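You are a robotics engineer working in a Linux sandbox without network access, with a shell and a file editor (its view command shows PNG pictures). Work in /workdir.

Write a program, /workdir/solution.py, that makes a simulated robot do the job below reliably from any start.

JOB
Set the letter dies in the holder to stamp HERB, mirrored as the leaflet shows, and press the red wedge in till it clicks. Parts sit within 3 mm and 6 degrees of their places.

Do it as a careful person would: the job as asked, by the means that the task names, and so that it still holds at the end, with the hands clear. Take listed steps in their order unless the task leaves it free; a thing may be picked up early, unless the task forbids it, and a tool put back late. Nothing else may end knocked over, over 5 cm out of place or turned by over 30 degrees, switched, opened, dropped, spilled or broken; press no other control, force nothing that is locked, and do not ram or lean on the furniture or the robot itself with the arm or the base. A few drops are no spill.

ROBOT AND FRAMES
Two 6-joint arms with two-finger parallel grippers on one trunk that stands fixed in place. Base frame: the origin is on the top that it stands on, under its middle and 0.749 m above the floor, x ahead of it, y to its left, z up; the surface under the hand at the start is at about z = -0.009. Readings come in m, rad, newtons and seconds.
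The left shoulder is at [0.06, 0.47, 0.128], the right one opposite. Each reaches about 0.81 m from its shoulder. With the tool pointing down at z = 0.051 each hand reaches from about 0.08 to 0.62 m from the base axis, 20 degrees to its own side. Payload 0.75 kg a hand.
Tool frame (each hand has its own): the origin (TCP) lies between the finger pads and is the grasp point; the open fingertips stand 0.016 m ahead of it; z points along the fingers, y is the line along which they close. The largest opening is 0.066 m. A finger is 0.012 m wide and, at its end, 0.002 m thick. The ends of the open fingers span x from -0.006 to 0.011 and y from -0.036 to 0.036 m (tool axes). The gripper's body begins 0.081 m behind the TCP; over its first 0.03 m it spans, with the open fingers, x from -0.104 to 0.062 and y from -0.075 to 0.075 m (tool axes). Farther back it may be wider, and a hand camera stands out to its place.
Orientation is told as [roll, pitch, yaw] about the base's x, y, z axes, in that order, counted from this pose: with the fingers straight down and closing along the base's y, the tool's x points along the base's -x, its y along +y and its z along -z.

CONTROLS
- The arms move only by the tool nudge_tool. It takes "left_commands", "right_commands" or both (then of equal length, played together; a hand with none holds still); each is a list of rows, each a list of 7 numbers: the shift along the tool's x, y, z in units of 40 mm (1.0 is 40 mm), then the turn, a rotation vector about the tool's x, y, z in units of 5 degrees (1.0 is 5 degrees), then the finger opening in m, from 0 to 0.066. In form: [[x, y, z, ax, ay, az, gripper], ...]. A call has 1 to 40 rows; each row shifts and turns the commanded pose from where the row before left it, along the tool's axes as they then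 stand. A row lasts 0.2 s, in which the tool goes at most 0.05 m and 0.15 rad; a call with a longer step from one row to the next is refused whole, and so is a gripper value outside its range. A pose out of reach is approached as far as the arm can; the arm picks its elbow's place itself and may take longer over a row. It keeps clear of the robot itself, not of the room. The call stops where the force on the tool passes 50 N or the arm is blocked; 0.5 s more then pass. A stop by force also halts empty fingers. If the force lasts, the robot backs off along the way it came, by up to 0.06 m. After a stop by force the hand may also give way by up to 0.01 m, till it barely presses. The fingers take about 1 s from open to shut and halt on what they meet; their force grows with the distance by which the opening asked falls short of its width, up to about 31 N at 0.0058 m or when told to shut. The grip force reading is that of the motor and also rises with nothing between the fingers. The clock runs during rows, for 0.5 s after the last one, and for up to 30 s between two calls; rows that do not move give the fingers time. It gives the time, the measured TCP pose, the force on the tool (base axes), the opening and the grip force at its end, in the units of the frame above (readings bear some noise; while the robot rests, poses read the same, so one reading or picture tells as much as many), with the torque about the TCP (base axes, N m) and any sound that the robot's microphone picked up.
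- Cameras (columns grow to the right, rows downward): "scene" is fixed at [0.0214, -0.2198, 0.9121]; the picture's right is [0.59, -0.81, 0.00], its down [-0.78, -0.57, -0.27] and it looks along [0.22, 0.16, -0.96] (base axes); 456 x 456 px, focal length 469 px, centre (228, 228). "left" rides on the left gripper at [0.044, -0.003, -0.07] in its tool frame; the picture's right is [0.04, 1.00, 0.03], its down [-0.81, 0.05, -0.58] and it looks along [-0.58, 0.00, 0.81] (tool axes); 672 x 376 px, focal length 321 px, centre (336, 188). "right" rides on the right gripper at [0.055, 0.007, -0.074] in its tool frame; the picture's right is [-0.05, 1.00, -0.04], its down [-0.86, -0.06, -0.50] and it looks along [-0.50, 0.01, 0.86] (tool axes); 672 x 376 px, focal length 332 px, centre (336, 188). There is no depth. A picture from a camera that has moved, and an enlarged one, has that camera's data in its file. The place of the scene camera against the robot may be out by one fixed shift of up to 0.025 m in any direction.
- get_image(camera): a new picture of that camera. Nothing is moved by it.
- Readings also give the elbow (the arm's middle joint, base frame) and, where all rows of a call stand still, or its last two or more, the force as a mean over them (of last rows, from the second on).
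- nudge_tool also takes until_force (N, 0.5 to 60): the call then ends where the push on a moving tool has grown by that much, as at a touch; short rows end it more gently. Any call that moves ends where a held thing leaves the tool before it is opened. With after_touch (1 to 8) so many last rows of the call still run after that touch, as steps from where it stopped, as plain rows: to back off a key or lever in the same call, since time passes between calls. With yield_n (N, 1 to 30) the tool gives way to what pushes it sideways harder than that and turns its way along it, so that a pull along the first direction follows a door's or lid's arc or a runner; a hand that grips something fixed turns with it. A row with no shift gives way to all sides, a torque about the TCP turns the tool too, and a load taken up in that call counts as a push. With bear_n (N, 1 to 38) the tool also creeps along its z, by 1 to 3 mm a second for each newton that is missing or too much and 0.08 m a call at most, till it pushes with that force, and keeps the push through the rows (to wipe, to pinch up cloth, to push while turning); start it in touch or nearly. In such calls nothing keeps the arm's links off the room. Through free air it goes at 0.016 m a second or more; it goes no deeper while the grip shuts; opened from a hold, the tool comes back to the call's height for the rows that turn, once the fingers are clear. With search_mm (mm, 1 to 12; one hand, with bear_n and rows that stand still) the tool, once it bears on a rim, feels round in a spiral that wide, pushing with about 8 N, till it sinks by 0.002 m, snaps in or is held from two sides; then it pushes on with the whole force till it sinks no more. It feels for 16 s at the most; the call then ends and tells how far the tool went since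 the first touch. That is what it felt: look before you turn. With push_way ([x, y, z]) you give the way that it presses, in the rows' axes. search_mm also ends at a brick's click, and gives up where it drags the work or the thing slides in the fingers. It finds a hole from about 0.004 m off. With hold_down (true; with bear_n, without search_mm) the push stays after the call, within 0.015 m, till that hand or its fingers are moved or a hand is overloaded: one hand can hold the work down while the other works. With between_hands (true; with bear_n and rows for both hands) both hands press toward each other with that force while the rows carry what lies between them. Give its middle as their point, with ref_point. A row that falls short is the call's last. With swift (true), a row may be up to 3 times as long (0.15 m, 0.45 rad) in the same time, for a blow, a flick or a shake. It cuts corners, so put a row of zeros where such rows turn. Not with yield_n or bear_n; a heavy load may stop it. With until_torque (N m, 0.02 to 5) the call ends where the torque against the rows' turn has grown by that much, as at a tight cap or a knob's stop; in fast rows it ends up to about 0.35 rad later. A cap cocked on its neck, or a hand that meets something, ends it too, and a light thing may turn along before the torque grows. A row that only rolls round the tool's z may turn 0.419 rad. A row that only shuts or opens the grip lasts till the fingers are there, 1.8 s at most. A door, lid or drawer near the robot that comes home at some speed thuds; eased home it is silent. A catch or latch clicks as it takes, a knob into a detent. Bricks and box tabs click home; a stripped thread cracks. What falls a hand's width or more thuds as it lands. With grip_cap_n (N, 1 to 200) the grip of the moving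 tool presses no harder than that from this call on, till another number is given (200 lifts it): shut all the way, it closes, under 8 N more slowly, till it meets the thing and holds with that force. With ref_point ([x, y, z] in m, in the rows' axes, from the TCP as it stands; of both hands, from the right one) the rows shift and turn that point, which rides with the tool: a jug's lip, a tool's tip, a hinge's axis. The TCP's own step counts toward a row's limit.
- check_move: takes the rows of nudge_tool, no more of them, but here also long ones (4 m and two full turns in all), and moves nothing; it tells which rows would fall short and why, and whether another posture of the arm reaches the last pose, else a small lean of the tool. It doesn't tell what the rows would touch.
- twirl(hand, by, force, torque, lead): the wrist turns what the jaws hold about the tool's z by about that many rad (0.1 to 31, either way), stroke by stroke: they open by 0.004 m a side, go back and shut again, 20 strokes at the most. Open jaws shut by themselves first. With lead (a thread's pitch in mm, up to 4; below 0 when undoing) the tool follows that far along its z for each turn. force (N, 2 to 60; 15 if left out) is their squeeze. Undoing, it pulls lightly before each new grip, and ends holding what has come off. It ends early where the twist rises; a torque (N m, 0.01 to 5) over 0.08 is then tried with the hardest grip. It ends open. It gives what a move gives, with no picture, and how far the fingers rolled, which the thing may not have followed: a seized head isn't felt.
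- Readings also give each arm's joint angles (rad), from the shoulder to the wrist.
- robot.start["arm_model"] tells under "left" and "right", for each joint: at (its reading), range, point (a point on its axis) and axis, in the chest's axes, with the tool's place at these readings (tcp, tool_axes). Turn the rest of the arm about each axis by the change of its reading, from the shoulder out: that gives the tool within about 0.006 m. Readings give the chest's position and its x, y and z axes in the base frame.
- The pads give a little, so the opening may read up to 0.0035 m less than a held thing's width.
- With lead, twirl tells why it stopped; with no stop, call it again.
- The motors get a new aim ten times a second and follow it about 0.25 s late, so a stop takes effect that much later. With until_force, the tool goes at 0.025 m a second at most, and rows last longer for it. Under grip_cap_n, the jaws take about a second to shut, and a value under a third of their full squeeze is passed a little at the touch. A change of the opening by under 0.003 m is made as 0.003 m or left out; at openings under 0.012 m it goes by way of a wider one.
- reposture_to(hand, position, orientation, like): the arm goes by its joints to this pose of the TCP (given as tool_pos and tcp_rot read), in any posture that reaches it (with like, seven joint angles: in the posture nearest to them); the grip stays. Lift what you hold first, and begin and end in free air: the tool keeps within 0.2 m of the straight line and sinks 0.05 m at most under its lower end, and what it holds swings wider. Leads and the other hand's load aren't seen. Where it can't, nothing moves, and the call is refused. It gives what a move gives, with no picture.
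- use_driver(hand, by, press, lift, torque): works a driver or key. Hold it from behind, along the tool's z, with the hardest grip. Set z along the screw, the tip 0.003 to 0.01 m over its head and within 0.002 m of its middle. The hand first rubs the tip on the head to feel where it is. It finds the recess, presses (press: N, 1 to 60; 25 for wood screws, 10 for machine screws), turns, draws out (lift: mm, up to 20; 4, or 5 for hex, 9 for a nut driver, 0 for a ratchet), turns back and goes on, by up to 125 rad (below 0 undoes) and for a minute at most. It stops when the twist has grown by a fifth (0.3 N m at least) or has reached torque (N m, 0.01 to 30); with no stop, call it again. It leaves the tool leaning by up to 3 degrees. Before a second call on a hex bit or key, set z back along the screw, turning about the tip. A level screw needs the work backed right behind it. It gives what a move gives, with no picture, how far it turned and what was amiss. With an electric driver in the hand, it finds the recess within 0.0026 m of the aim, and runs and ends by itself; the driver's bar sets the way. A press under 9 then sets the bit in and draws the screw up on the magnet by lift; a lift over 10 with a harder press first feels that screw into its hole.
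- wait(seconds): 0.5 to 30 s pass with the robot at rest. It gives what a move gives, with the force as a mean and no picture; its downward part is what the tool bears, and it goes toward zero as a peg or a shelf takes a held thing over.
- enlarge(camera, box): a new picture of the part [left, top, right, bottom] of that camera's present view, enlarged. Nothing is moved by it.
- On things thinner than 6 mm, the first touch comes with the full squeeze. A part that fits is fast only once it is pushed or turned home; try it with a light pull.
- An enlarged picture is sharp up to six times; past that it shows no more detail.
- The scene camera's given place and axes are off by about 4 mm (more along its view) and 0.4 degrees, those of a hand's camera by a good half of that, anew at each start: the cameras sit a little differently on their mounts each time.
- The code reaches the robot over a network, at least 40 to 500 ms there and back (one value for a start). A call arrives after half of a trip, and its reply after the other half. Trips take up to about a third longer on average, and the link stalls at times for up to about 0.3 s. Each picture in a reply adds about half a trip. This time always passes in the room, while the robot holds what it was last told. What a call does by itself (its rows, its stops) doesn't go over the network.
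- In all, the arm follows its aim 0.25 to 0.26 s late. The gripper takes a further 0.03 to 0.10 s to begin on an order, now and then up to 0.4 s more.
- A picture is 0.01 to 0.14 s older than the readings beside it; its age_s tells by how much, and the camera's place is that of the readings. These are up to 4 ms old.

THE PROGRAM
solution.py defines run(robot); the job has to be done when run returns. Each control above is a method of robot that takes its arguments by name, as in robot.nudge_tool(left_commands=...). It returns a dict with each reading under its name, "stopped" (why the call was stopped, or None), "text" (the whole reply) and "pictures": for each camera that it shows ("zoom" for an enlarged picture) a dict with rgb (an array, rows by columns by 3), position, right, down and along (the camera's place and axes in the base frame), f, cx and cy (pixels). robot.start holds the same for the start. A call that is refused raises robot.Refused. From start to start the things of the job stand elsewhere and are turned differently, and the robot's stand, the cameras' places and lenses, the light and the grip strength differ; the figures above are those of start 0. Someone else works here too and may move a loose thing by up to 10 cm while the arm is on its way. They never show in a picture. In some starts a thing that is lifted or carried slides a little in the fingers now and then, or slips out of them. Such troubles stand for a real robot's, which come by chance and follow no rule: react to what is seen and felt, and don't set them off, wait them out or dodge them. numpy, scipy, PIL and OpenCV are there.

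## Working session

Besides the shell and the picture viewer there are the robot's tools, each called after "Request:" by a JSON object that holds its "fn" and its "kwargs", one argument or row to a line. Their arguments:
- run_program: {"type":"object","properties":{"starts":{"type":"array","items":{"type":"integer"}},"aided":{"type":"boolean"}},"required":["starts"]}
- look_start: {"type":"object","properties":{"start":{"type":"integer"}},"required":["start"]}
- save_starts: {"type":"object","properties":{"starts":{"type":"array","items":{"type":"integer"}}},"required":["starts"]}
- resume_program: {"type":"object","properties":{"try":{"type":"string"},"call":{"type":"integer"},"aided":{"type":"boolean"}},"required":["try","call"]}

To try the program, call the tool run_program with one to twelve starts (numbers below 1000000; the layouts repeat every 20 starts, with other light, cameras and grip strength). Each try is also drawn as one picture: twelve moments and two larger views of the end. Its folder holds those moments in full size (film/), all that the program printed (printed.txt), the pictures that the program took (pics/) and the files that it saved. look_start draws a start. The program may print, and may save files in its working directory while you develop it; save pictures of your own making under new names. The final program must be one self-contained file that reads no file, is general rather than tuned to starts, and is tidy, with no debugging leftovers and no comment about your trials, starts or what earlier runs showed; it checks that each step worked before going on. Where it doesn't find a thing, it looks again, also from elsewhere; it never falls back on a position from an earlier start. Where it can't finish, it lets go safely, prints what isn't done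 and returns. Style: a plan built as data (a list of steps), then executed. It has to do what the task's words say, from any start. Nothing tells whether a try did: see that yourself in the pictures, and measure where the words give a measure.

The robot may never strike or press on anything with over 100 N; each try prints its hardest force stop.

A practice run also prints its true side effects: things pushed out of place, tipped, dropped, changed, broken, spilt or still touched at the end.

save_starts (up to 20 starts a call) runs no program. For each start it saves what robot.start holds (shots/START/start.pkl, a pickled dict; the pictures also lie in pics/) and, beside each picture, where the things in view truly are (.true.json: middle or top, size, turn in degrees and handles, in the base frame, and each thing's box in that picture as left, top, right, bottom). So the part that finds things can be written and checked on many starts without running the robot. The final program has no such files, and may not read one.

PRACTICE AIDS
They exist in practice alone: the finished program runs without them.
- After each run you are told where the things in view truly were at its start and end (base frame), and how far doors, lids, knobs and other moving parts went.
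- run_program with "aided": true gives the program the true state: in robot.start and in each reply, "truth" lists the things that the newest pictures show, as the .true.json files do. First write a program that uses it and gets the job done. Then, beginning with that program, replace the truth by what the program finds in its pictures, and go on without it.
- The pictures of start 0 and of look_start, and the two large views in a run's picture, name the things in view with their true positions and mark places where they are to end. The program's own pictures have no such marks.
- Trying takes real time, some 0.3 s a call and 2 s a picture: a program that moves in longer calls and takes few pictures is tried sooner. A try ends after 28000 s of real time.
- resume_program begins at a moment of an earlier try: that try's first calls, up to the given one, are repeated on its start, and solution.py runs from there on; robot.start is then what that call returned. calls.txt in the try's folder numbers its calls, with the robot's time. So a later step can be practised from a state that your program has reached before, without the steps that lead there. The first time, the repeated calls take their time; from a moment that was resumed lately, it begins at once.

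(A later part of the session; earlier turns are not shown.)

```bash
cd /workdir && cat src/4_world.py src/7_body.py
```

```text
# ---------------------------------------------------------------- what is known

# A thing's pose: its parent's, then base, then the filter's correction, then rest (scaled).
Thing = namedtuple("Thing", "name parent base rest")
PARTS = [name for step, name in PLAN if step == "insert"]


def spread(xy, z, tilt, yaw):
    """The six sigmas of a pose, from mm and degrees."""
    return np.array([xy, xy, z, tilt * DEG, tilt * DEG, yaw * DEG])


FAINT, GOOD, SURE = 0.3, 0.55, 0.72  # qualities of a fit: it is there; to follow it; to name it


class World:
    """A Kalman filter over the table's height, the things and the robot's own errors."""

    PLAY = np.array([0.08, 0.08, 0.08, 0.3, 0.25, 0.3]) * DEG
    SLIP = np.array([1.5, 0.3, 2.5, DEG / 2, 4 * DEG, DEG / 2])  # of a held part, tool axes

    def __init__(self, arms):
        self.arms, self.things, self.index = arms, {}, {}
        self.missing, self.losses = set(SHAPES), Counter()
        self.x, self.P = np.zeros(0), np.zeros((0, 0))
        self.postures = {side: arm.joints for side, arm in arms.items()}
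        self.reset("table", [8])
        self.reset("scale", [0.045])
        self.reset("scene", spread(12, 14, 0.5, 0.5))
        for side in arms:
            self.reset((side, "joints"), np.array([1.2, 0.5, 0.5, 3, 3, 3.5]) * DEG)
            self.reset((side, "play"), self.PLAY)
            self.reset((side, "mount"), spread(1.8, 3.3, 0.28, 0.28))

    def copy(self):
        return copy.deepcopy(self, {id(self.arms): self.arms})

    def reset(self, key, sigmas):
        if key not in self.index:
            self.index[key] = len(self.x) + np.arange(len(sigmas))
            self.x, self.P = (np.pad(a, (0, len(sigmas))) for a in (self.x, self.P))
        self.fade(key, 0, sigmas)

    def fade(self, key, kept, sigmas):
        """Keep a share of what is known about a key, and add fresh uncertainty."""
        i = self.index[key]
        self.x[i] *= kept
        self.P[i] *= kept
        self.P[:, i] *= kept
        self.P[i, i] += np.square(sigmas)

    def __getitem__(self, key):
        return self.x[self.index[key]]

    def table(self):
        return self["table"][0] - 6

    def scale(self, key=None):
        return 1 + self["scale"][0] + (self[key][6] if key else 0)

    def offsets(self, side):
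        return self[side, "joints"] + self[side, "play"]

    def joints_for(self, arm, T):
        return arm.ik(T) - self.offsets(arm.side)

    def pose(self, key):
        """The true pose of the table, a hand or a thing."""
        if key == "table":
            return frame(self.table() * Z)
        if key in self.arms:
            return self.arms[key].fk(self.arms[key].joints + self.offsets(key))
        _, parent, base, rest = self.things[key]
        return self.pose(parent) @ base @ twist(self[key][:6]) @ scaled(rest, self.scale(key))

    def middle(self, key):
        return apply(self.pose(key), SHAPES[self.things[key].name].middle * self.scale(key))

    def camera(self, view):
        if view.camera == "scene":
            return view.read @ twist(self["scene"])
        arm = self.arms[view.camera]
        mount = inv(arm.fk(view.joints)) @ view.read @ twist(self[arm.side, "mount"])
        return arm.fk(view.joints + self.offsets(arm.side)) @ mount

    def put(self, key, thing, sigmas):
        self.things[key] = thing
        self.reset(key, [*sigmas, 0.002 if thing.name in PARTS + ["holder"] else 0.05])

    def attach(self, name, side):
        """From now on the thing moves with a hand."""
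        local, middle = inv(self.pose(side)) @ self.pose(name), SHAPES[name].middle
        base, rest = frame(apply(local, middle * self.scale())), scaled(local, 0) @ frame(-middle)
        self.put(name, Thing(name, side, base, rest), spread(1, 1, 0.7, 1))

    def note_seated(self, name):
        """From now on the part sits in its seat, and moves with the holder."""
        thing = Thing(name, "holder", frame(SEATS[name] * self.scale() * X), frame(FLOOR * Z))
        self.put(name, thing, spread(1, 1.5 if name == "wedge" else 0.1, 0.2, 1.5))
        self.missing.discard(name)

    def loosen(self, key, sigmas):
        self.fade(key, 1, [*sigmas, 0])

    def forget(self, key):
        """Give a thing up as missing. What sits in the holder is found again along with it."""
        self.missing.add(key)
        self.losses[key] += 1
        if key != "holder":
            del self.things[key]

    def children(self, parent):
        return [key for key, thing in self.things.items() if thing.parent == parent]

    def view(self, camera, picture):
        """A view of the present moment, with the fingers blanked out."""
        if camera == "scene":
            return View(camera, picture)
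        arm = self.arms[camera]
        view = View(camera, picture, arm.joints)
        kept = math.exp(-norm(arm.joints - self.postures[camera]) / 1.5 - 0.01)
        self.fade((camera, "play"), kept, self.PLAY * math.sqrt(1 - kept ** 2))
        self.postures[camera] = arm.joints
        for side in (1, -1):
            corners = [finger_corners(arm.width, side, back) for back in (0, 60)]
            view.cover(inv(self.camera(view)) @ self.pose(camera), np.vstack(corners))
        return view

    def predict(self, function, doubt=0.003):
        """A pose that depends on the state, its Jacobian and its covariance."""
        state, T = self.x, function()

        def change(step):
            self.x = state + step
            return untwist(inv(T) @ function())

        H = slope(change, len(state))[1]
        self.x = state
        S = H @ self.P @ H.T
        return T, H, S + np.diag(doubt * np.diag(S) + spread(0.1, 0.2, 0.15, 0.1) ** 2)

    def correct(self, H, prior, fit):
        gain, information = self.P @ H.T, 0.1 * fit.information
        self.x = self.x + gain @ np.linalg.solve(prior, fit.change)
        P = self.P - gain @ np.linalg.solve(np.eye(6) + information @ prior, information) @ gain.T
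        self.P = (P + P.T) / 2

    def calibrate_mount(self, side, picture):
        """Find a hand camera's place from the outlines of its open fingers."""
        arm = self.arms[side]
        view, samples = View(side, picture, arm.joints), fingers_shape(arm.width).samples
        T, H, prior = self.predict(lambda: inv(self.camera(view)) @ self.pose(side))
        fit = view.fit(T, lambda T: samples[view.shows(view.project(T, samples[:, :3]))], prior)
        if fit.quality > 0.4:
            self.correct(H, prior, fit)

    def in_camera(self, view, key):
        return scaled(inv(self.camera(view)) @ self.pose(key), 1 / self.scale(key))

    def visible(self, view, key, T):
        """The thing's samples that the picture shows if it is at T."""
        eye, pose = inv(T)[:3, 3], self.pose(key)
        samples = SHAPES[self.things[key].name].seen_from(eye)
        held = self.things[key].parent == view.camera
        samples = samples[view.shows(view.project(T, samples[:, :3]), held)]
        if pose[2, 2] < 0.95:  # a letter outshines its flanks only while it faces upward
            samples[samples[:, 9] == LETTER, 9] = PLAIN
        for other, thing in self.things.items():
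            if other != key and len(samples):
                M = scaled(inv(self.pose(other)) @ pose, 1 / self.scale())
                margin = 1.5 if thing.parent in self.arms else -0.4
                hidden = SHAPES[thing.name].hides(apply(M, eye), apply(M, samples[:, :3]), margin)
                samples = samples[~hidden]
        return samples

    def observe(self, view, key, least=GOOD):
        """Fit a thing to a view, and take the result in if it is good enough."""
        if len(self.visible(view, key, self.in_camera(view, key))) < 20:
            return NO_FIT
        T, H, prior = self.predict(lambda: self.in_camera(view, key))
        fit = view.fit(T, lambda T: self.visible(view, key, T), prior)
        if fit.quality > least:
            self.correct(H, prior, fit)
        return fit

    def trial(self, view, thing, sigmas):
        """The fit of a known thing, or of a variant of it; what is known stays as it is."""
        world = self.copy()
        world.things[thing.name] = thing
        world.loosen(thing.name, sigmas)
        return world.observe(view, thing.name)

    def track(self, view, key, sigmas, least=GOOD):
        """Observe a thing that may have been shifted by about the sigmas."""
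        still, shifted = (self.trial(view, self.things[key], s) for s in (sigmas / 20, sigmas))
        moved = shifted.quality > max(still.quality + 0.12, least)
        self.loosen(key, sigmas if moved else sigmas / 20)
        return self.observe(view, key, least)

    def watch(self, view, key):
        """Measure a held part anew if it has slid in the fingers. Whether it is seen there."""
        still = self.trial(view, self.things[key], self.SLIP / 10)
        if still.quality < FAINT or still.surprise > 13:
            for sigmas in (self.SLIP, 2.5 * self.SLIP):
                slid = self.trial(view, self.things[key], sigmas)
                if slid.quality > max(still.quality - 0.1, FAINT):
                    self.loosen(key, sigmas)
                    return self.observe(view, key, FAINT).quality > FAINT
        return still.quality > 0

    def discover(self, view, thing):
        """Take up a thing, flat on the table or propped up, where the view shows it."""
        key, propped = thing.name, thing.base[2, 3] > 0
        self.missing.discard(key)
        self.put(key, thing, spread(100, 12, 7, 7) if propped else spread(100, 0.1, 0.2, 5))
        T, H, prior = self.predict(lambda: self.in_camera(view, key), 0)
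        ray = T[:3, 3] @ T[:3, :3] / norm(T[:3, 3])
        self.correct(H, prior, NO_FIT._replace(information=np.pad(np.eye(3) - np.outer(ray, ray),
                                                                  (0, 3))))
        return self.observe(view, key)

    def ground(self, view, pixel, height):
        """Where a pixel's ray comes down to a height above the table."""
        camera = self.camera(view)
        ray = camera[:3, :3] @ view.ray(pixel)
        return camera[:3, 3] + ray * (self.table() + height - camera[2, 3]) / min(ray[2], -0.01)

    def identify(self, view, spot, options, lift=0):
        """The quality and the thing for the likeliest of the options (name, way that is up)."""
        eye, scale = inv(self.camera(view)), self.scale()
        density = view.f / apply(eye, spot)[2]
        guesses = []
        for name, up in options:
            rest = frame(-41 * X) if name == "holder" else resting(name, up)
            found = []
            for yaw in np.arange(0, 360, 3 if name == "holder" else 10) * DEG:
                base = frame((*spot[:2], lift), rot(yaw * Z))
                T = scaled(eye @ self.pose("table") @ base, 1 / scale) @ rest
                samples = SHAPES[name].seen_from(inv(T)[:3, 3])
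                score, shift = view.score(T, samples[::len(samples) // 120 + 1], 12 * density,
                                          max(1, round(density)))
                place = self.ground(view, view.project(eye, spot) + shift, spot[2] - self.table())
                base[:2, 3] = place[:2]
                found.append((score, Thing(name, "table", base, rest)))
            guesses += [b for a, b, c in zip(found[-1:] + found, found, found[1:] + found)
                        if b[0] >= max(a[0], c[0])]
        guesses.sort(key=lambda guess: -guess[0])
        fits = [(self.copy().discover(view, thing), thing) for _, thing in guesses[:5]]
        return max(((fit.quality * min(fit.samples / 60, 1), thing) for fit, thing in fits),
                   key=lambda result: result[0])


# ---------------------------------------------------------------- moving and looking

Vantage = namedtuple("Vantage", "cost arm pose")


class Body:
    """Moves the hands by their true poses, and keeps the world up to date by looking."""

    SIGHTS = {RED: [("holder", Z), ("wedge", X), ("wedge", Y), ("wedge", Z)],
              LETTER: [(name, Z) for name in LETTERS]}  # by a patch's kind: name, way that is up
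    OUTLOOKS = [(260, 150), (330, 20), (160, 40), (220, 300)]  # ahead, and to the arm's side

    def __init__(self, robot):
        self.robot = robot
        self.sounds = []
        self.arms = {side: Arm(robot, side, self.sounds) for side in ("right", "left")}
        self.world = World(self.arms)
        pictures = {side: robot.start["pictures"][side] for side in self.arms}
        for side, picture in pictures.items():
            self.world.calibrate_mount(side, picture)
        self.space = Space(self.world, [self.world.view(*item) for item in pictures.items()])
        self.planner = Planner(self.world, self.space)
        self.parked = set()
        self.unsure = set()  # parts that may lie as one of their look-alikes

    def route(self, arm, goal, height, bend):
        """Joint angles along a level way from over the hand to over the goal."""
        def at(tip, R):
            lean = np.cross(Z, arm.shoulder - tip)
            for angle in np.arange(0, 40, 2) * DEG:
                T = frame(tip, rot(angle * lean / norm(lean)) @ R) @ frame(-TIP)
                if arm.ik(T)[2] > arm.LOWEST[2]:
                    break
            return arm.ik(T)

        ends = (self.world.pose(arm.side), goal)
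        a, b = (np.maximum(apply(T, TIP), (-1e3, -1e3, height)) for T in ends)
        first, last = at(a, ends[0][:3, :3]), at(b, ends[1][:3, :3])
        first[5] = np.unwrap([arm.joints[5], first[5]])[1]
        aside = bend * ((240, -120 * arm.sign, 0) - (a + b) * (0.5, 0.5, 0))
        path = []
        for t in np.linspace(0, 1, int(max(norm(b - a) / 28, abs(last - first).max() / 0.2)) + 3):
            between = first + t * (last - first)
            tip = a + t * (b - a) + math.sin(math.pi * t) * aside
            path.append([*at(tip, arm.fk(between)[:3, :3])[:5], between[5]])

    def travel(self, arm, goal):
        """Go up, across and down to a pose in free air."""
        if self.world.joints_for(arm, goal)[2] < arm.LOWEST[2] - 0.1:
            raise Trouble(f"the {arm.side} arm doesn't reach")
        routes = []
        for height, bend in itertools.product((85, 150), (0, 0.5, 1)):
            path = self.route(arm, goal, self.world.table() + height, bend)
            gaps = self.space.clearance(np.array([arm.fk(q) for q in path]), arm.opening,
                                        self.world.children(arm.side))
            routes.append((gaps.min(), path - self.world.offsets(arm.side)))
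            if gaps.min() > min(20, gaps[0] - 2, gaps[-1] - 2):
                break
        self.parked.discard(arm)
        path = max(routes, key=lambda route: route[0])[1]
        arm.absorb_drift()
        arm.glide([arm.joints, *path, self.world.joints_for(arm, goal)])
        arm.reconcile()

    def go(self, arm, goal):
        """Travel, with the other arm out of the way."""
        self.park(*(other for other in self.arms.values() if other is not arm))
        self.travel(arm, goal)

    def park(self, *arms):
        for arm in arms:
            if arm not in self.parked:
                self.travel(arm, frame((280, -470 * arm.sign, 220), DOWN))
                self.parked.add(arm)

    def move(self, arm, goal, point=TIP, leeway=(0.004, 0.002, 0.008), free=True):
        """A short and slow move that is most exact at a point of the tool. Gives its miss."""
        arm.creep(arm.spare(self.world.joints_for(arm, goal), point, leeway), free)
        return apply(self.world.pose(arm.side), point) - apply(goal, point)

    def settle(self, arm, goal, tolerance, point=TIP):
        """Move until the point is within the tolerance sideways, and near its height."""
        learnt = arm.drift.copy(), arm.slack.copy()
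        miss = self.move(arm, goal, point)
        for tries in range(8):
            if norm(miss[:2]) < tolerance and abs(miss[2]) < 1 + tolerance:
                break
            last, miss = miss, self.move(arm, goal, point, (0.007, 0.0025, 0.014))
            short = math.hypot(*miss[:2], max(miss[2], 0))
            if tries and short > 3 + tolerance and norm(miss - last) < 2.5:
                arm.drift, arm.slack = learnt
                self.world.forget("holder")  # the hand may have pushed it
                raise Trouble(f"the {arm.side} hand is held up")

    def picture(self, camera):
        return self.world.view(camera, self.robot.get_image(camera=camera)["pictures"][camera])

    def close_up(self, view, point, radius):
        """An enlarged picture of what a view shows around a point."""
        eye = inv(self.world.camera(view))
        share = np.clip(radius * view.f / apply(eye, point)[2] / view.size[1], 1 / 12, 0.5)
        middle = np.clip(view.project(eye, point), share * view.size, (1 - share) * view.size)
        box = np.rint([*(middle - share * view.size), *(middle + share * view.size)]).tolist()
        reply = self.robot.enlarge(camera=view.camera, box=box)
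        return self.world.view(view.camera, reply["pictures"]["zoom"])

    def vantages(self, arms, point, distance, headings, elevations):
        """Where a hand's camera can look at a point from (angles in degrees), the best first."""
        found = []
        for arm in arms:
            tilt = math.acos(arm.mount[2, 2]) - 8 * DEG
            back = frame(-arm.mount[:3, 3] - distance * rot(-tilt * Y) @ Z)
            turns = [rot(heading * DEG * Z) @ rot((tilt + (up - 90) * DEG) * Y)
                     for heading in headings for up in elevations]
            poses = np.array([frame(point, R @ DOWN) @ back for R in turns])
            costs = self.planner.strain(arm, poses) + 3 * self.space.over_clutter(poses)
            costs[self.space.clearance(poses, 66) < 25] = math.inf
            found += [Vantage(cost, arm, T) for cost, T in zip(costs, poses) if cost < math.inf]
        return sorted(found, key=lambda vantage: vantage.cost)

    def view_from(self, vantage):
        if not self.world.children(vantage.arm.side):
            vantage.arm.opening = 66
        self.go(vantage.arm, vantage.pose)
        return self.picture(vantage.arm.side)

    def unplaced(self):
        """The holder and what sits in it, while the holder is missing."""
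        return [key for key, thing in self.world.things.items()
                if {key, thing.parent} & self.world.missing]

    def gap(self, spot):
        return self.space.distance(spot[None], self.unplaced())[0]

    def interpret(self, zoom, spot, usual, fallen):
        """The quality and the thing for a patch: a usual sight, or one of the fallen parts."""
        def on_table(options):
            if self.gap(spot) > 0:
                quality, thing = self.world.identify(zoom, spot, options)
                if self.gap(apply(thing.base, spot[2] * Z)) > 0:
                    return quality, thing
            return 0, None

        results = [on_table(usual)]
        if fallen and results[0][0] < FAINT:
            results.append(on_table(itertools.product(fallen, AXES)))
        if fallen and results[0][0] < SURE and self.gap(spot) < 30:
            quality, thing = self.world.identify(zoom, spot, itertools.product(fallen, SLANTS), 12)
            results.append((quality - 0.04, thing))
        return max(results, key=lambda result: result[0])

    def scan(self, view, thorough=False):
        """Identify the patches that no known thing accounts for. Lost parts may lie any way.
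        A thorough scan allows that for all parts, and also looks on top of other things."""
        world, found, camera = self.world, [], self.world.camera(view)
        fallen = {name for name in PARTS if thorough or world.losses[name]}
        for key in set(world.things) - {"holder", *self.unplaced()}:
            view.cover(world.in_camera(view, key), SHAPES[key].samples[:, :3])
        centre = world.ground(view, view.centre, 0)
        for kind, pixel in view.blobs(view.f / norm(centre - camera[:3, 3])):
            spot = world.ground(view, pixel, 20 if kind == LETTER else 14)
            gap = self.space.distance(spot[None], world.things if thorough else self.unplaced())
            wanted = world.missing & {name for name, _ in self.SIGHTS[kind]}
            if wanted and gap > 6 and 0 < spot[0] < 600 and abs(spot[1]) < 480:
                zoom = self.close_up(view, spot, 110 if "holder" in wanted else 60)
                around = spot + 15 * np.array(AXES)
                if zoom.shows(zoom.project(inv(camera), around)).all():
                    quality, thing = self.interpret(zoom, spot, self.SIGHTS[kind], wanted & fallen)
                    if quality > SURE:
                        found.append((quality, thing, zoom.picture))
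        for _, thing, picture in sorted(found, key=lambda result: -result[0]):
            if thing.name in world.missing:
                lift = thing.base[2, 3]
                pixel = view.project(inv(camera), apply(thing.base, (world.table() + 14) * Z))
                spot = world.ground(view, pixel, 14 + lift)
                if lift or self.gap(spot) > 0:
                    base = frame((*spot[:2], lift), thing.base[:3, :3])
                    world.discover(world.view(view.camera, picture), thing._replace(base=base))
                    if lift or thing.name == "wedge" or thing.rest[2, 2] < 0.9:
                        self.unsure.add(thing.name)

    def scan_seats(self, view):
        """Take up the lost parts that the view shows in their seats after all."""
        def seated(world, name):
            world.note_seated(name)
            return world.track(zoom, name, spread(1.5, 0, 0, 1))

        lost = self.world.missing & set(self.world.losses)
        if lost and "holder" not in self.world.missing:
            zoom = self.close_up(view, self.world.middle("holder"), 70)
            self.world.observe(zoom, "holder")
            for name in sorted(lost):
                fit = seated(self.world.copy(), name)
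                if fit.samples > 40 and fit.quality > SURE:
                    seated(self.world, name)

    def overviews(self, first):
        """Views of the whole table: the scene camera's, and the hands' from above."""
        outlooks = [(None, None)] + [(arm, (x, -y * arm.sign, 0))
                                     for x, y in self.OUTLOOKS for arm in self.arms.values()]
        for arm, point in outlooks[first:] + outlooks[:first]:
            if arm is None:
                self.park(*self.arms.values())
                yield self.picture("scene")
            else:
                vantages = self.vantages([arm], point, 340, range(0, 360, 30), (60, 70, 80))
                yield from map(self.view_from, vantages[:1])

    def find(self, names):
        """Look for things until all are found, in a second round thoroughly.
        The search for a thing that is lost again and again begins somewhere else each time."""
        world = self.world
        first = max([0] + [world.losses[name] - 1 for name in world.missing & set(names)])
        for thorough in (False, True):
            for view in self.overviews(first) if world.missing & set(names) else ():
                self.follow(view, set(world.children("table")) - world.missing)
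                self.scan_seats(view)
                self.scan(view, thorough)
                if not world.missing & set(names):
                    return
        if world.missing & set(names):
            raise Trouble("not found: " + ", ".join(sorted(world.missing & set(names))))

    def examine(self, name):
        """Tell how a part lies from its look-alikes, by looking at it from several sides."""
        world, thing = self.world, self.world.things[name]
        rivals = [thing._replace(rest=thing.rest @ turn) for turn in look_alikes(name)]
        scores, leeway = np.zeros(len(rivals)), spread(2, 0.3, 0, 2)
        side = min(world.pose(name)[:3, :2].T, key=lambda axis: abs(axis[2]))
        heading, aslant = math.atan2(side[1], side[0]) / DEG, 20 if name == "wedge" else 45
        vantages = []
        for turn in heading + np.array([-aslant, aslant, 180 - aslant, 180 + aslant]):
            vantages += self.vantages(self.arms.values(), world.middle(name), 170,
                                      (turn - 15, turn, turn + 15), (30, 40))[:1]
        for vantage in sorted(vantages, key=lambda vantage: vantage.cost):
            view = self.view_from(vantage)
            self.follow(view, set(world.children("table")) - {name})
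            zoom = self.close_up(view, world.middle(name), 32)
            fits = [world.trial(zoom, rival, leeway) for rival in rivals]
            scores += [(fit.quality - GOOD) * fit.samples for fit in fits]
            world.things[name] = rivals[scores.argmax()]
            world.loosen(name, leeway)
            world.observe(zoom, name)
            if scores.max() > max(np.sort(scores)[-2], 0) + 22:
                return self.unsure.discard(name)
        if scores.max() < 0:
            self.lose(name)

    def follow(self, view, keys):
        """Refine the poses of those things that the view shows, the holder first."""
        for key in sorted(keys, key=lambda key: key != "holder"):
            self.world.observe(view, key)

    def require(self, view, key, least=GOOD):
        """Measure a thing that isn't held; it has to be close to where it was."""
        before = self.world.middle(key)
        fit = self.world.track(view, key, spread(5, 0.5, 0.2, 5), least)
        if fit.quality <= least or norm((self.world.middle(key) - before)[:2]) > 12:
            self.lose(key)

    def lose(self, key):
        self.world.forget(key)
        raise Trouble(f"{key} is not where it should be")
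```

```bash
cd /workdir && cat src/1_geometry.py src/2_view.py
```

```text
"""Set the dies B, R, E, H in the soap stamp's holder and lock them with the red wedge.

Lengths are in mm, angles in rad. Things are found by fitting their edges to the
pictures; one Kalman filter holds their poses together with the errors of the arms
and the cameras. Parts go into the holder tilted, one edge first, along a wall.
"""
import copy
import itertools
import math
from collections import Counter, namedtuple

import cv2
import numpy as np
from numpy.linalg import inv, norm
from scipy.ndimage import gaussian_filter1d
from scipy.spatial import ConvexHull, KDTree
from scipy.spatial.transform import Rotation

PLAN = [
    ("survey", None),
    ("insert", "B"),
    ("insert", "R"),
    ("insert", "E"),
    ("insert", "H"),
    ("insert", "wedge"),
    ("press", "wedge"),
    ("inspect", None),
]


class Trouble(Exception):
    """A step did not work out."""


# ---------------------------------------------------------------- geometry

DEG = math.pi / 180
X, Y, Z = np.eye(3)
AXES = [Z, X, -X, Y, -Y, -Z]
SLANTS = AXES + [math.cos(a) * np.array([math.cos(2.4 * i), math.sin(2.4 * i), math.tan(a)])
                 for i, a in enumerate(np.arcsin(np.arange(-24.5, 25) / 25))]  # spread all round
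DOWN = np.diag([-1.0, 1.0, -1.0])


def rot(vector):
    return cv2.Rodrigues(np.array(vector, float))[0]


def rotvec(R):
    axis = np.array([R[2, 1] - R[1, 2], R[0, 2] - R[2, 0], R[1, 0] - R[0, 1]]) / 2
    sine, cosine = norm(axis), (np.trace(R[:3, :3]) - 1) / 2
    if sine < 1e-9:
        return axis if cosine > 0 else cv2.Rodrigues(R[:3, :3].copy())[0].ravel()
    return axis * math.atan2(sine, cosine) / sine


def frame(position=(0, 0, 0), R=np.eye(3)):
    T = np.eye(4)
    T[:3, :3], T[:3, 3] = R, position
    return T


def twist(six):
    return frame(six[:3], rot(six[3:]))


def untwist(T):
    return np.r_[T[:3, 3], rotvec(T)]


def apply(T, points):
    return np.asarray(points) @ T[:3, :3].T + T[:3, 3]


def apply_each(poses, points):
    return points @ poses[:, :3, :3].transpose(0, 2, 1) + poses[:, None, :3, 3]


def scaled(T, factor):
    return frame(T[:3, 3] * factor, T[:3, :3])


def raised(T, height):
    return frame(height * Z) @ T


def slope(function, size, step=1e-5):
    """Value and Jacobian of a function at the zero vector."""
    value = function(np.zeros(size))
    return value, np.stack([(function(d) - value) / step for d in np.eye(size) * step], -1)


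# ---------------------------------------------------------------- shapes
# Each shape has its origin in the middle of its foot, at the nominal size. The
# holder's x runs toward the red dot; a seated part has the holder's axes.

PLAIN, LETTER, RED = range(3)  # any edge; bright on its inner side; red on its inner side
RIM, FLOOR = 27.0, 15.0
SLOT_START, SLOT_END, SLOT_HALF = -43.2, 29.8, 14.5
POCKET_END, POCKET_HALF = 44.3, 10.35
SEATS = {"B": -34.1, "R": -16.0, "E": 1.5, "H": 19.6, "wedge": 37.05}
LETTERS = {  # the die's width, then the mirrored letter's outline and its holes
    "B": (17.15,
          [(7.2, 11.75), (1.2, 11.75), (-1.3, 11.4), (-3.4, 10.5), (-5.0, 8.3), (-5.6, 6.2),
           (-5.5, 4.2), (-4.9, 2.5), (-3.7, 0.9), (-5.6, -0.6), (-6.6, -2.0), (-7.1, -3.5),
           (-7.2, -5.7), (-6.8, -7.5), (-6.0, -9.0), (-4.9, -10.1), (-3.2, -11.2), (0, -11.75),
           (7.2, -11.75)],
          [(-2.7, -3.3), (-1.5, -2.5), (-0.4, -2.2), (3.1, -2.1), (3.1, -7.4), (-0.3, -7.4),
           (-2.0, -6.8), (-2.8, -6.0), (-3.1, -4.9)],
          [(3.1, 7.4), (3.1, 2.3), (0.9, 2.3), (-0.6, 3.1), (-1.4, 4.7), (-1.1, 6.4), (0.5, 7.4)]),
    "R": (18.35,
          [(7.9, 11.75), (0.9, 11.65), (-1.1, 10.7), (-2.9, 8.9), (-3.7, 6.8), (-3.9, 4.0),
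           (-3.3, 1.7), (-1.5, -0.7), (-3.2, -3.1), (-7.85, -11.75), (-3.2, -11.75), (0.9, -4.3),
           (2.2, -2.8), (4.1, -2.2), (4.1, -11.75), (7.9, -11.75)],
          [(1.2, 7.2), (2.7, 7.5), (4.0, 7.4), (4.0, 2.2), (2.0, 2.2), (0.6, 3.2), (0.2, 4.4),
           (0.3, 6.2)]),
    "E": (15.95,
          [(6.7, 11.75), (-6.3, 11.75), (-6.3, 7.35), (2.25, 7.35), (2.25, 2.3), (-6.1, 2.3),
           (-6.1, -2.1), (2.25, -2.1), (2.25, -7.3), (-6.7, -7.3), (-6.7, -11.75), (6.7, -11.75)]),
    "H": (19.55,
          [(8.5, 11.7), (4.45, 11.7), (4.45, 2.2), (-4.45, 2.2), (-4.45, 11.7), (-8.5, 11.7),
           (-8.5, -11.7), (-4.45, -11.7), (-4.45, -2.2), (4.45, -2.2), (4.45, -11.7),
           (8.5, -11.7)]),
    "A": (20.6,
          [(-1.2, 11.7), (-9.0, -11.7), (-5.3, -11.7), (-3.1, -5.3), (3.1, -5.3), (5.3, -11.7),
           (9.0, -11.7), (1.4, 11.7)],
          [(0.1, 3.9), (1.6, -0.9), (-1.4, -0.9)]),
    "S": (15.0,
          [(-0.7, 11.8), (-3.0, 11.3), (-5.5, 9.9), (-5.5, 4.6), (-2.6, 6.8), (-0.4, 7.4),
           (2.0, 6.7), (2.1, 4.9), (1.3, 3.9), (-2.8, 1.2), (-4.8, -0.8), (-6.0, -3.3),
           (-6.2, -5.7), (-5.7, -8.1), (-4.5, -10.1), (-2.5, -11.5), (-0.2, -11.9), (3.2, -11.3),
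           (6.1, -9.4), (6.0, -3.5), (3.8, -6.0), (1.2, -7.4), (-1.2, -7.4), (-2.3, -5.6),
           (-0.9, -3.2), (3.3, -0.3), (5.0, 1.5), (6.1, 3.7), (6.3, 5.6), (5.8, 8.0),
           (4.4, 10.1), (2.3, 11.3)]),
    "L": (14.1,
          [(5.7, 11.7), (2.0, 11.7), (2.0, -7.3), (-5.8, -7.3), (-5.8, -11.7), (5.7, -11.7)]),
}


def edge(a, b, spacing, kind=PLAIN):
    """Samples along an edge: rows of point (3), direction (3), inward way (3) and kind."""
    a, b = np.array(a, float), np.array(b, float)
    count = max(1, int(norm(b - a) / spacing))
    along = (b - a) / norm(b - a)
    points = a + np.outer(np.arange(1, count + 1) / (count + 1), b - a)
    return np.c_[points, np.tile(np.r_[along, np.cross(Z, along), kind], (count, 1))]


def outline(corners, z, spacing, kind=PLAIN):
    pairs = zip(corners, corners[1:] + corners[:1])
    return [edge((*a, z), (*b, z), spacing, kind) for a, b in pairs]


def rectangle(x, y):
    return [(-x, -y), (x, -y), (x, y), (-x, y)]


class Shape:
    """Edge samples, the boxes that hide what lies behind them, and the body's size."""

    def __init__(self, edges, boxes=(), size=(0, 0, 0)):
        self.samples = np.vstack(edges)
        self.boxes = np.array(boxes, float)
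        self.size = np.array(size, float)
        self.middle = Z * self.size[2] / 2

    def hides(self, eye, points, margin):
        hidden = np.zeros(len(points), bool)
        ray = eye - points + 1e-9
        for low, high in self.boxes:
            a, b = (low - margin - points) / ray, (high + margin - points) / ray
            hidden |= np.maximum(np.minimum(a, b).max(1), 0) < np.maximum(a, b).min(1)
        return hidden

    def seen_from(self, eye):
        points, kinds = self.samples[:, :3], self.samples[:, 9]
        grazing = (kinds != PLAIN) & (eye[2] - points[:, 2] < 0.2 * norm(eye - points, axis=1))
        return self.samples[~grazing & ~self.hides(eye, points, -0.3)]


class WedgeShape(Shape):
    """A red block whose foot tapers; its silhouette is an edge of the red kind."""

    def __init__(self):
        rings = [(rectangle(5.45, 9.65), 0.3), (rectangle(6.65, 9.8), 5.8),
                 (rectangle(6.65, 9.8), 24.1)]
        edges = outline(*rings[0], 1.2) + outline(*rings[2], 1.2)
        for (lower, z0), (upper, z1) in zip(rings, rings[1:]):
            edges += [edge((*a, z0), (*b, z1), 1.2) for a, b in zip(lower, upper)]
        super().__init__(edges, [((-6.9, -10, 0), (6.9, 10, 24.4))], (13.8, 20, 24.4))
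        self.samples[:, 6:9] = (self.middle - self.samples[:, :3]) / 10
        self.faces = ConvexHull([(*c, z) for ring, z in rings for c in ring]).equations
        self.on_face = abs(self.samples[:, :3] @ self.faces[:, :3].T + self.faces[:, 3]) < 1e-6

    def seen_from(self, eye):
        front = self.faces @ np.r_[eye, 1] > 0
        samples = self.samples.copy()
        samples[(self.on_face & ~front).any(1), 9] = RED
        return samples[(self.on_face & front).any(1)]


def die_shape(width, *contours):
    corners = rectangle(width / 2 - 0.15, 13.85)
    edges = outline(corners, 24.8, 2) + outline(corners, 0.1, 2)
    edges += [edge((*c, 0), (*c, 25), 2.5) for c in corners]
    for contour in contours:
        edges += outline(contour, 28.05, 1.1, LETTER)
    half = width / 2
    boxes = [((-half, -14, 0), (half, 14, 25)), ((1 - half, -12, 0), (half - 1, 12, 28))]
    return Shape(edges, boxes, (width, 28, 28))


def holder_shape():
    slot = [(-43.45, -14.75), (29.95, -14.75), (29.95, -10.5), (44.45, -10.5),
            (44.45, 10.5), (29.95, 10.5), (29.95, 14.75), (-43.45, 14.75)]
    dot = [(53 + 3.8 * math.cos(a), 3.8 * math.sin(a)) for a in np.arange(20) * math.pi / 10]
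    floor = outline(slot, 15.3, 3)
    edges = outline(rectangle(70, 35.5), 14.35, 3) + outline(rectangle(70, 35.5), 2.85, 6)
    edges += outline(rectangle(58.25, 28), RIM, 3) + outline(rectangle(58.25, 28), 14.35, 6)
    edges += outline(slot, RIM, 1.5) + [floor[0], floor[6], floor[7]] + outline(dot, RIM, 9, RED)
    boxes = [((-70, -35.6, 0), (70, 35.6, 14.4)), ((-58.2, -28, 0), (-43.4, 28, RIM)),
             ((44.4, -28, 0), (58.2, 28, RIM)), ((-58.2, -28, 0), (58.2, -14.7, RIM)),
             ((-58.2, 14.7, 0), (58.2, 28, RIM)), ((29.9, -28, 0), (58.2, -10.45, RIM)),
             ((29.9, 10.45, 0), (58.2, 28, RIM))]
    return Shape(edges, boxes, (140, 72, RIM))


SHAPES = {name: die_shape(*data) for name, data in LETTERS.items()}
SHAPES.update(wedge=WedgeShape(), holder=holder_shape())
TIP = np.array([2.5, 0, 15.6])  # midway between the fingers' ends, in the tool frame


def finger_corners(opening, side, back):
    """A finger's section, `back` behind its end: inner far, inner near, outer near, outer far."""
    far, near = -2.45 - 0.347 * back, 7.45 + 0.198 * back
    inner, outer = opening / 2 - 0.2 + 0.093 * back, opening / 2 + 1.3 + 0.449 * back
    return np.array([(x, side * y, TIP[2] - back)
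                     for x, y in ((far, inner), (near, inner), (near, outer), (far, outer))])


def fingers_shape(opening):
    edges = []
    for side in (1, -1):
        end, middle, upper = (finger_corners(opening, side, back) for back in (0, 25, 40))
        edges += [edge(end[0], upper[0], 1.5), edge(end[2], middle[2], 1.2),
                  edge(end[0], end[1], 0.7)]
    return Shape(edges)


def resting(name, up):
    """A thing's pose in a frame under its middle when its direction `up` points upward."""
    shape, axis = SHAPES[name], np.cross(up, Z) + 1e-12 * Y
    R = rot(axis / norm(axis) * math.acos(up[2]))
    return frame(Z * (shape.size @ abs(up)) / 2, R) @ frame(-shape.middle)


def symmetries(name):
    """The turns after which a part looks the same."""
    return [frame(R=rot(turn * math.pi * Z)) for turn in range(2 if name in ("H", "wedge") else 1)]


def look_alikes(name):
    """The turns about its middle that change a part's looks, but hardly its outline."""
    middle = SHAPES[name].middle
    turns = [rot(quarters * math.pi / 2 * X) @ rot(half * math.pi * Z)
             for quarters in range(0, 4, 2 if name == "wedge" else 1)
             for half in range(2 // len(symmetries(name)))]
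    return [frame(middle, R) @ frame(-middle) for R in turns]


# ---------------------------------------------------------------- pictures

Fit = namedtuple("Fit", "quality change information surprise samples")
NO_FIT = Fit(0.0, np.zeros(6), np.zeros((6, 6)), 0.0, 0)


def camera_pose(picture):
    u, _, vt = np.linalg.svd(np.array([picture[k] for k in ("right", "down", "along")]).T)
    return frame(np.array(picture["position"]) * 1000, u @ vt)


def sample(image, pixels):
    return cv2.remap(image, np.float32(pixels), None, cv2.INTER_LINEAR)


class View:
    """One picture, and the fitting of shapes to it. Poses are in the camera's frame."""

    def __init__(self, camera, picture, joints=None):
        self.camera, self.picture, self.joints = camera, picture, joints
        self.read = camera_pose(picture)
        self.f, self.centre = picture["f"], np.array([picture["cx"], picture["cy"]]) - 0.5
        self.rgb = np.asarray(picture["rgb"], np.float32)
        self.size = np.array(self.rgb.shape[1::-1])
        self.covered = np.zeros(self.rgb.shape[:2], np.uint8)
        r, g, b = cv2.split(self.rgb)
        self.redness = (r - g) / (r + g + 20)
        tones = cv2.split(22 * np.sqrt(self.rgb + 10))
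        self.channels = [*tones, 0.3 * (r - 0.35 * b), 0.7 * (tones[0] - tones[1])]
        self.maps = {0: self.edge_maps()}

    def edge_maps(self):
        """For each kind of edge, a complex picture of the edges' direction and clarity."""
        smooth = [cv2.GaussianBlur(c, (0, 0), 0.8) for c in self.channels]
        g = [(cv2.Sobel(c, -1, 1, 0) + 1j * cv2.Sobel(c, -1, 0, 1)) / 8 for c in smooth]
        doubled = self.blur(sum(c * c for c in g[:3]), 0.8)
        energy = self.blur(sum(abs(c) ** 2 for c in g[:3]), 0.8).real
        signed = [c / np.sqrt(abs(c) ** 2 + 12) for c in g[3:]]
        return np.array([doubled / (energy + 12), *signed], np.complex64)

    @staticmethod
    def blur(image, sigma):
        parts = cv2.GaussianBlur(np.dstack([image.real, image.imag]), (0, 0), sigma)
        return parts[..., 0] + 1j * parts[..., 1]

    def project(self, T, points):
        p = apply(T, points)
        return p[..., :2] / np.maximum(p[..., 2:], 1) * self.f + self.centre

    def ray(self, pixel):
        return np.r_[(pixel - self.centre) / self.f, 1]

    def shows(self, pixels, held=False):
        inside = ((pixels > 3) & (pixels < self.size - 4)).all(-1)
        u, v = np.moveaxis(np.clip(pixels, 0, self.size - 1).astype(int), -1, 0)
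        return inside & ((self.covered[v, u] == 0) | held)

    def cover(self, T, points):
        hull = cv2.convexHull(np.int32(np.clip(self.project(T, points), -2e4, 2e4)))
        cv2.fillConvexPoly(self.covered, hull, 1)
        cv2.polylines(self.covered, [hull], True, 1, 9)

    def trace(self, T, samples):
        """The samples' pixels and their unit normals, toward the inner side."""
        points = samples[:, :3]
        pixels = self.project(T, points)
        along = self.project(T, points + 0.1 * samples[:, 3:6]) - pixels
        inward = self.project(T, points + 0.1 * samples[:, 6:9]) - pixels
        normals = along[:, ::-1] * (1, -1) / (norm(along, axis=1)[:, None] + 1e-12)
        return pixels, normals * np.where((normals * inward).sum(1) < 0, -1, 1)[:, None]

    def score(self, T, samples, reach=0, stride=1):
        """How well the samples lie on edges at the best shift within reach, and that shift."""
        level = stride if reach else 0
        if level not in self.maps:
            soft = np.array([self.blur(m, 0.6 * stride) for m in self.maps[0]])
            soft[:, self.covered > 0] = soft[:, [0, -1]] = soft[:, :, [0, -1]] = 0
            self.maps = {0: self.maps[0], level: soft}
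        pixels, normals = self.trace(T, samples)
        kinds = samples[:, 9].astype(int)
        wanted = np.complex64(normals[:, 0] - 1j * normals[:, 1])
        wanted[kinds == PLAIN] **= 2
        shifts = stride * np.arange(-math.ceil(reach / stride), math.ceil(reach / stride) + 1)
        u, v = (np.clip(np.rint(pixels[:, [k]]).astype(int) + shifts, 0, self.size[k] - 1)
                for k in (0, 1))
        rows = (kinds[:, None] * self.size[1] + v) * self.size[0]
        found = self.maps[level].take(rows[:, None, :] + u[:, :, None])
        scores = np.einsum("n,nuv->uv", wanted, found).real / len(samples)
        return scores.max(), shifts[list(np.unravel_index(scores.argmax(), scores.shape))]

    def search(self, T, samples, prior):
        """The change of pose, within what the prior allows, that puts the shape on its edges."""
        root = np.linalg.cholesky(prior)
        pixels, J = slope(lambda d: self.project(T @ twist(root @ d), samples[:, :3]), 6)
        drift = J.mean(0)
        reach = np.clip(3.2 * norm(drift, 2), 4, 150)
        stride = int(np.clip(min(reach / 10, np.ptp(pixels, axis=0).max() / 20), 1, 5))
        to_shift = np.linalg.pinv(drift)
        in_place = np.eye(6) - to_shift @ drift
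        _, sizes, ways = np.linalg.svd(J.reshape(-1, 6) @ in_place, full_matrices=False)
        counts = np.minimum(1.8 * sizes / math.sqrt(len(samples)) / max(stride, 2), 6).astype(int)
        grids = [np.linspace(-2.6, 2.6, 2 * n + 1) * n / (n + 0.3) for n in counts]
        few = samples[::len(samples) // 200 + 1]
        results = []
        for steps in itertools.product(*grids):
            if norm(steps) < 3.2:
                change = in_place @ ways.T @ steps
                score, shift = self.score(T @ twist(root @ change), few, reach, stride)
                change = change + to_shift @ shift
                results.append((score * (1 - 0.005 * change @ change), root @ change))
        return max(results, key=lambda r: r[0])[1], stride

    def nearest_edges(self, pixels, normals, kinds, width):
        """The way along each normal to the edge nearby, and how far to trust it."""
        steps = np.arange(-3 * width - 3, 3 * width + 3.1, 0.5)
        aside = np.array([-1.2, 0, 1.2])[:, None, None] * (normals[:, ::-1] * (1, -1))
        grid = (pixels + aside)[:, :, None] + steps[:, None] * normals[:, None]
        grid = np.float32(grid).reshape(-1, len(steps), 2)
        cuts = [cv2.remap(c, grid, None, cv2.INTER_LINEAR, borderMode=cv2.BORDER_REPLICATE)
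                for c in self.channels]
        cuts = np.reshape(cuts, (5, 3, len(pixels), -1)).mean(1)
        rise = 2 * gaussian_filter1d(cuts, 1.2, order=1, mode="nearest")
        energy = np.array([(rise[:3] ** 2).mean(0), *np.maximum(rise[3:], 0) ** 2])
        energy = gaussian_filter1d(energy[kinds, np.arange(len(kinds))], 1.2)
        window = np.exp(-0.5 * (steps / width) ** 2)
        total = energy @ window + 1e-9
        offsets = energy @ (window * steps) / total
        spread = energy @ (window * steps ** 2) / total - offsets ** 2
        return offsets, total / (total + 6 * window.sum()) / (spread + 0.3)

    def fit(self, T, visible, prior):
        """Fit a shape expected at T. `visible` gives the samples in view at a pose."""
        samples = visible(T)
        if len(samples) < 20:
            return NO_FIT
        change, stride = self.search(T, samples, prior)
        stiffness = inv(prior)
        for width in [w for w in (5, 4, 3, 2) if w <= stride + 1] + [1.5, 1.2, 1.2]:
            samples = visible(T @ twist(change))
            if len(samples) < 20:
                return NO_FIT
            kinds = samples[:, 9].astype(int)
            _, J = slope(lambda d: self.project(T @ twist(change + d), samples[:, :3]), 6)
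            for _ in range(3):
                pixels, normals = self.trace(T @ twist(change), samples)
                offsets, weights = self.nearest_edges(pixels, normals, kinds, width)
                weights *= np.where(kinds == PLAIN, 0.6, 1) / (1 + (2 * offsets / width) ** 2)
                across = np.einsum("nk,nkj->nj", normals, J)
                information = across.T @ (across * weights[:, None])
                pull = 1.4 * across.T @ (weights * offsets) - stiffness @ change
                change = change + np.linalg.solve(information + stiffness, pull)
        T = T @ twist(change)
        quality, marked = self.score(T, samples)[0], kinds != PLAIN
        if marked.sum() >= 25:
            misses = offsets[marked] / max(1, 0.35 * self.f / T[2, 3])
            quality = (quality + self.score(T, samples[marked])[0]) / 2
            quality -= np.minimum(misses ** 2, 1).mean()
        return Fit(quality, change, information, change @ stiffness @ change, len(samples))

    def blobs(self, density):
        """Pixels of red and of brass patches; density is the picture's pixels per mm."""
        r, g, b = cv2.split(cv2.GaussianBlur(self.rgb, (0, 0), 0.8))
        ground = cv2.medianBlur(np.uint8(self.rgb), 2 * min(int(45 * density), 100) + 1)
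        r0, g0, _ = cv2.split(np.float32(ground))
        redness = (r - g) / (r + g + 20)
        red = (redness > 0.2) & (g - b < 0.45 * (r - g))
        brass = (redness > np.minimum((r0 - g0) / (r0 + g0 + 20) + 0.07, 0.03)) & (redness > -0.05)
        brass &= (g - b > 0.1 * (g + b + 20)) & ((r > 1.3 * r0) | (g < 0.7 * g0)) & ~red
        join = np.ones((2 * int(2.5 * density) + 1,) * 2, np.uint8)
        found = []
        for kind, mask, least in ((RED, red, 15), (LETTER, brass, 100)):
            mask = cv2.morphologyEx(np.uint8(mask & (self.covered == 0)), cv2.MORPH_CLOSE, join)
            _, labels, stats, _ = cv2.connectedComponentsWithStats(mask)
            for label, area in enumerate(stats[:, 4] / density ** 2):
                if label and least < area < 5000:
                    pixels = np.argwhere(labels == label)[:, ::-1]
                    longest = np.linalg.eigh(np.cov(pixels.T))[1][:, 1]
                    parts = np.array_split(pixels[np.argsort(pixels @ longest)], area // 1250 + 1)
                    found += [(kind, part.mean(0)) for part in parts]
        return found
```

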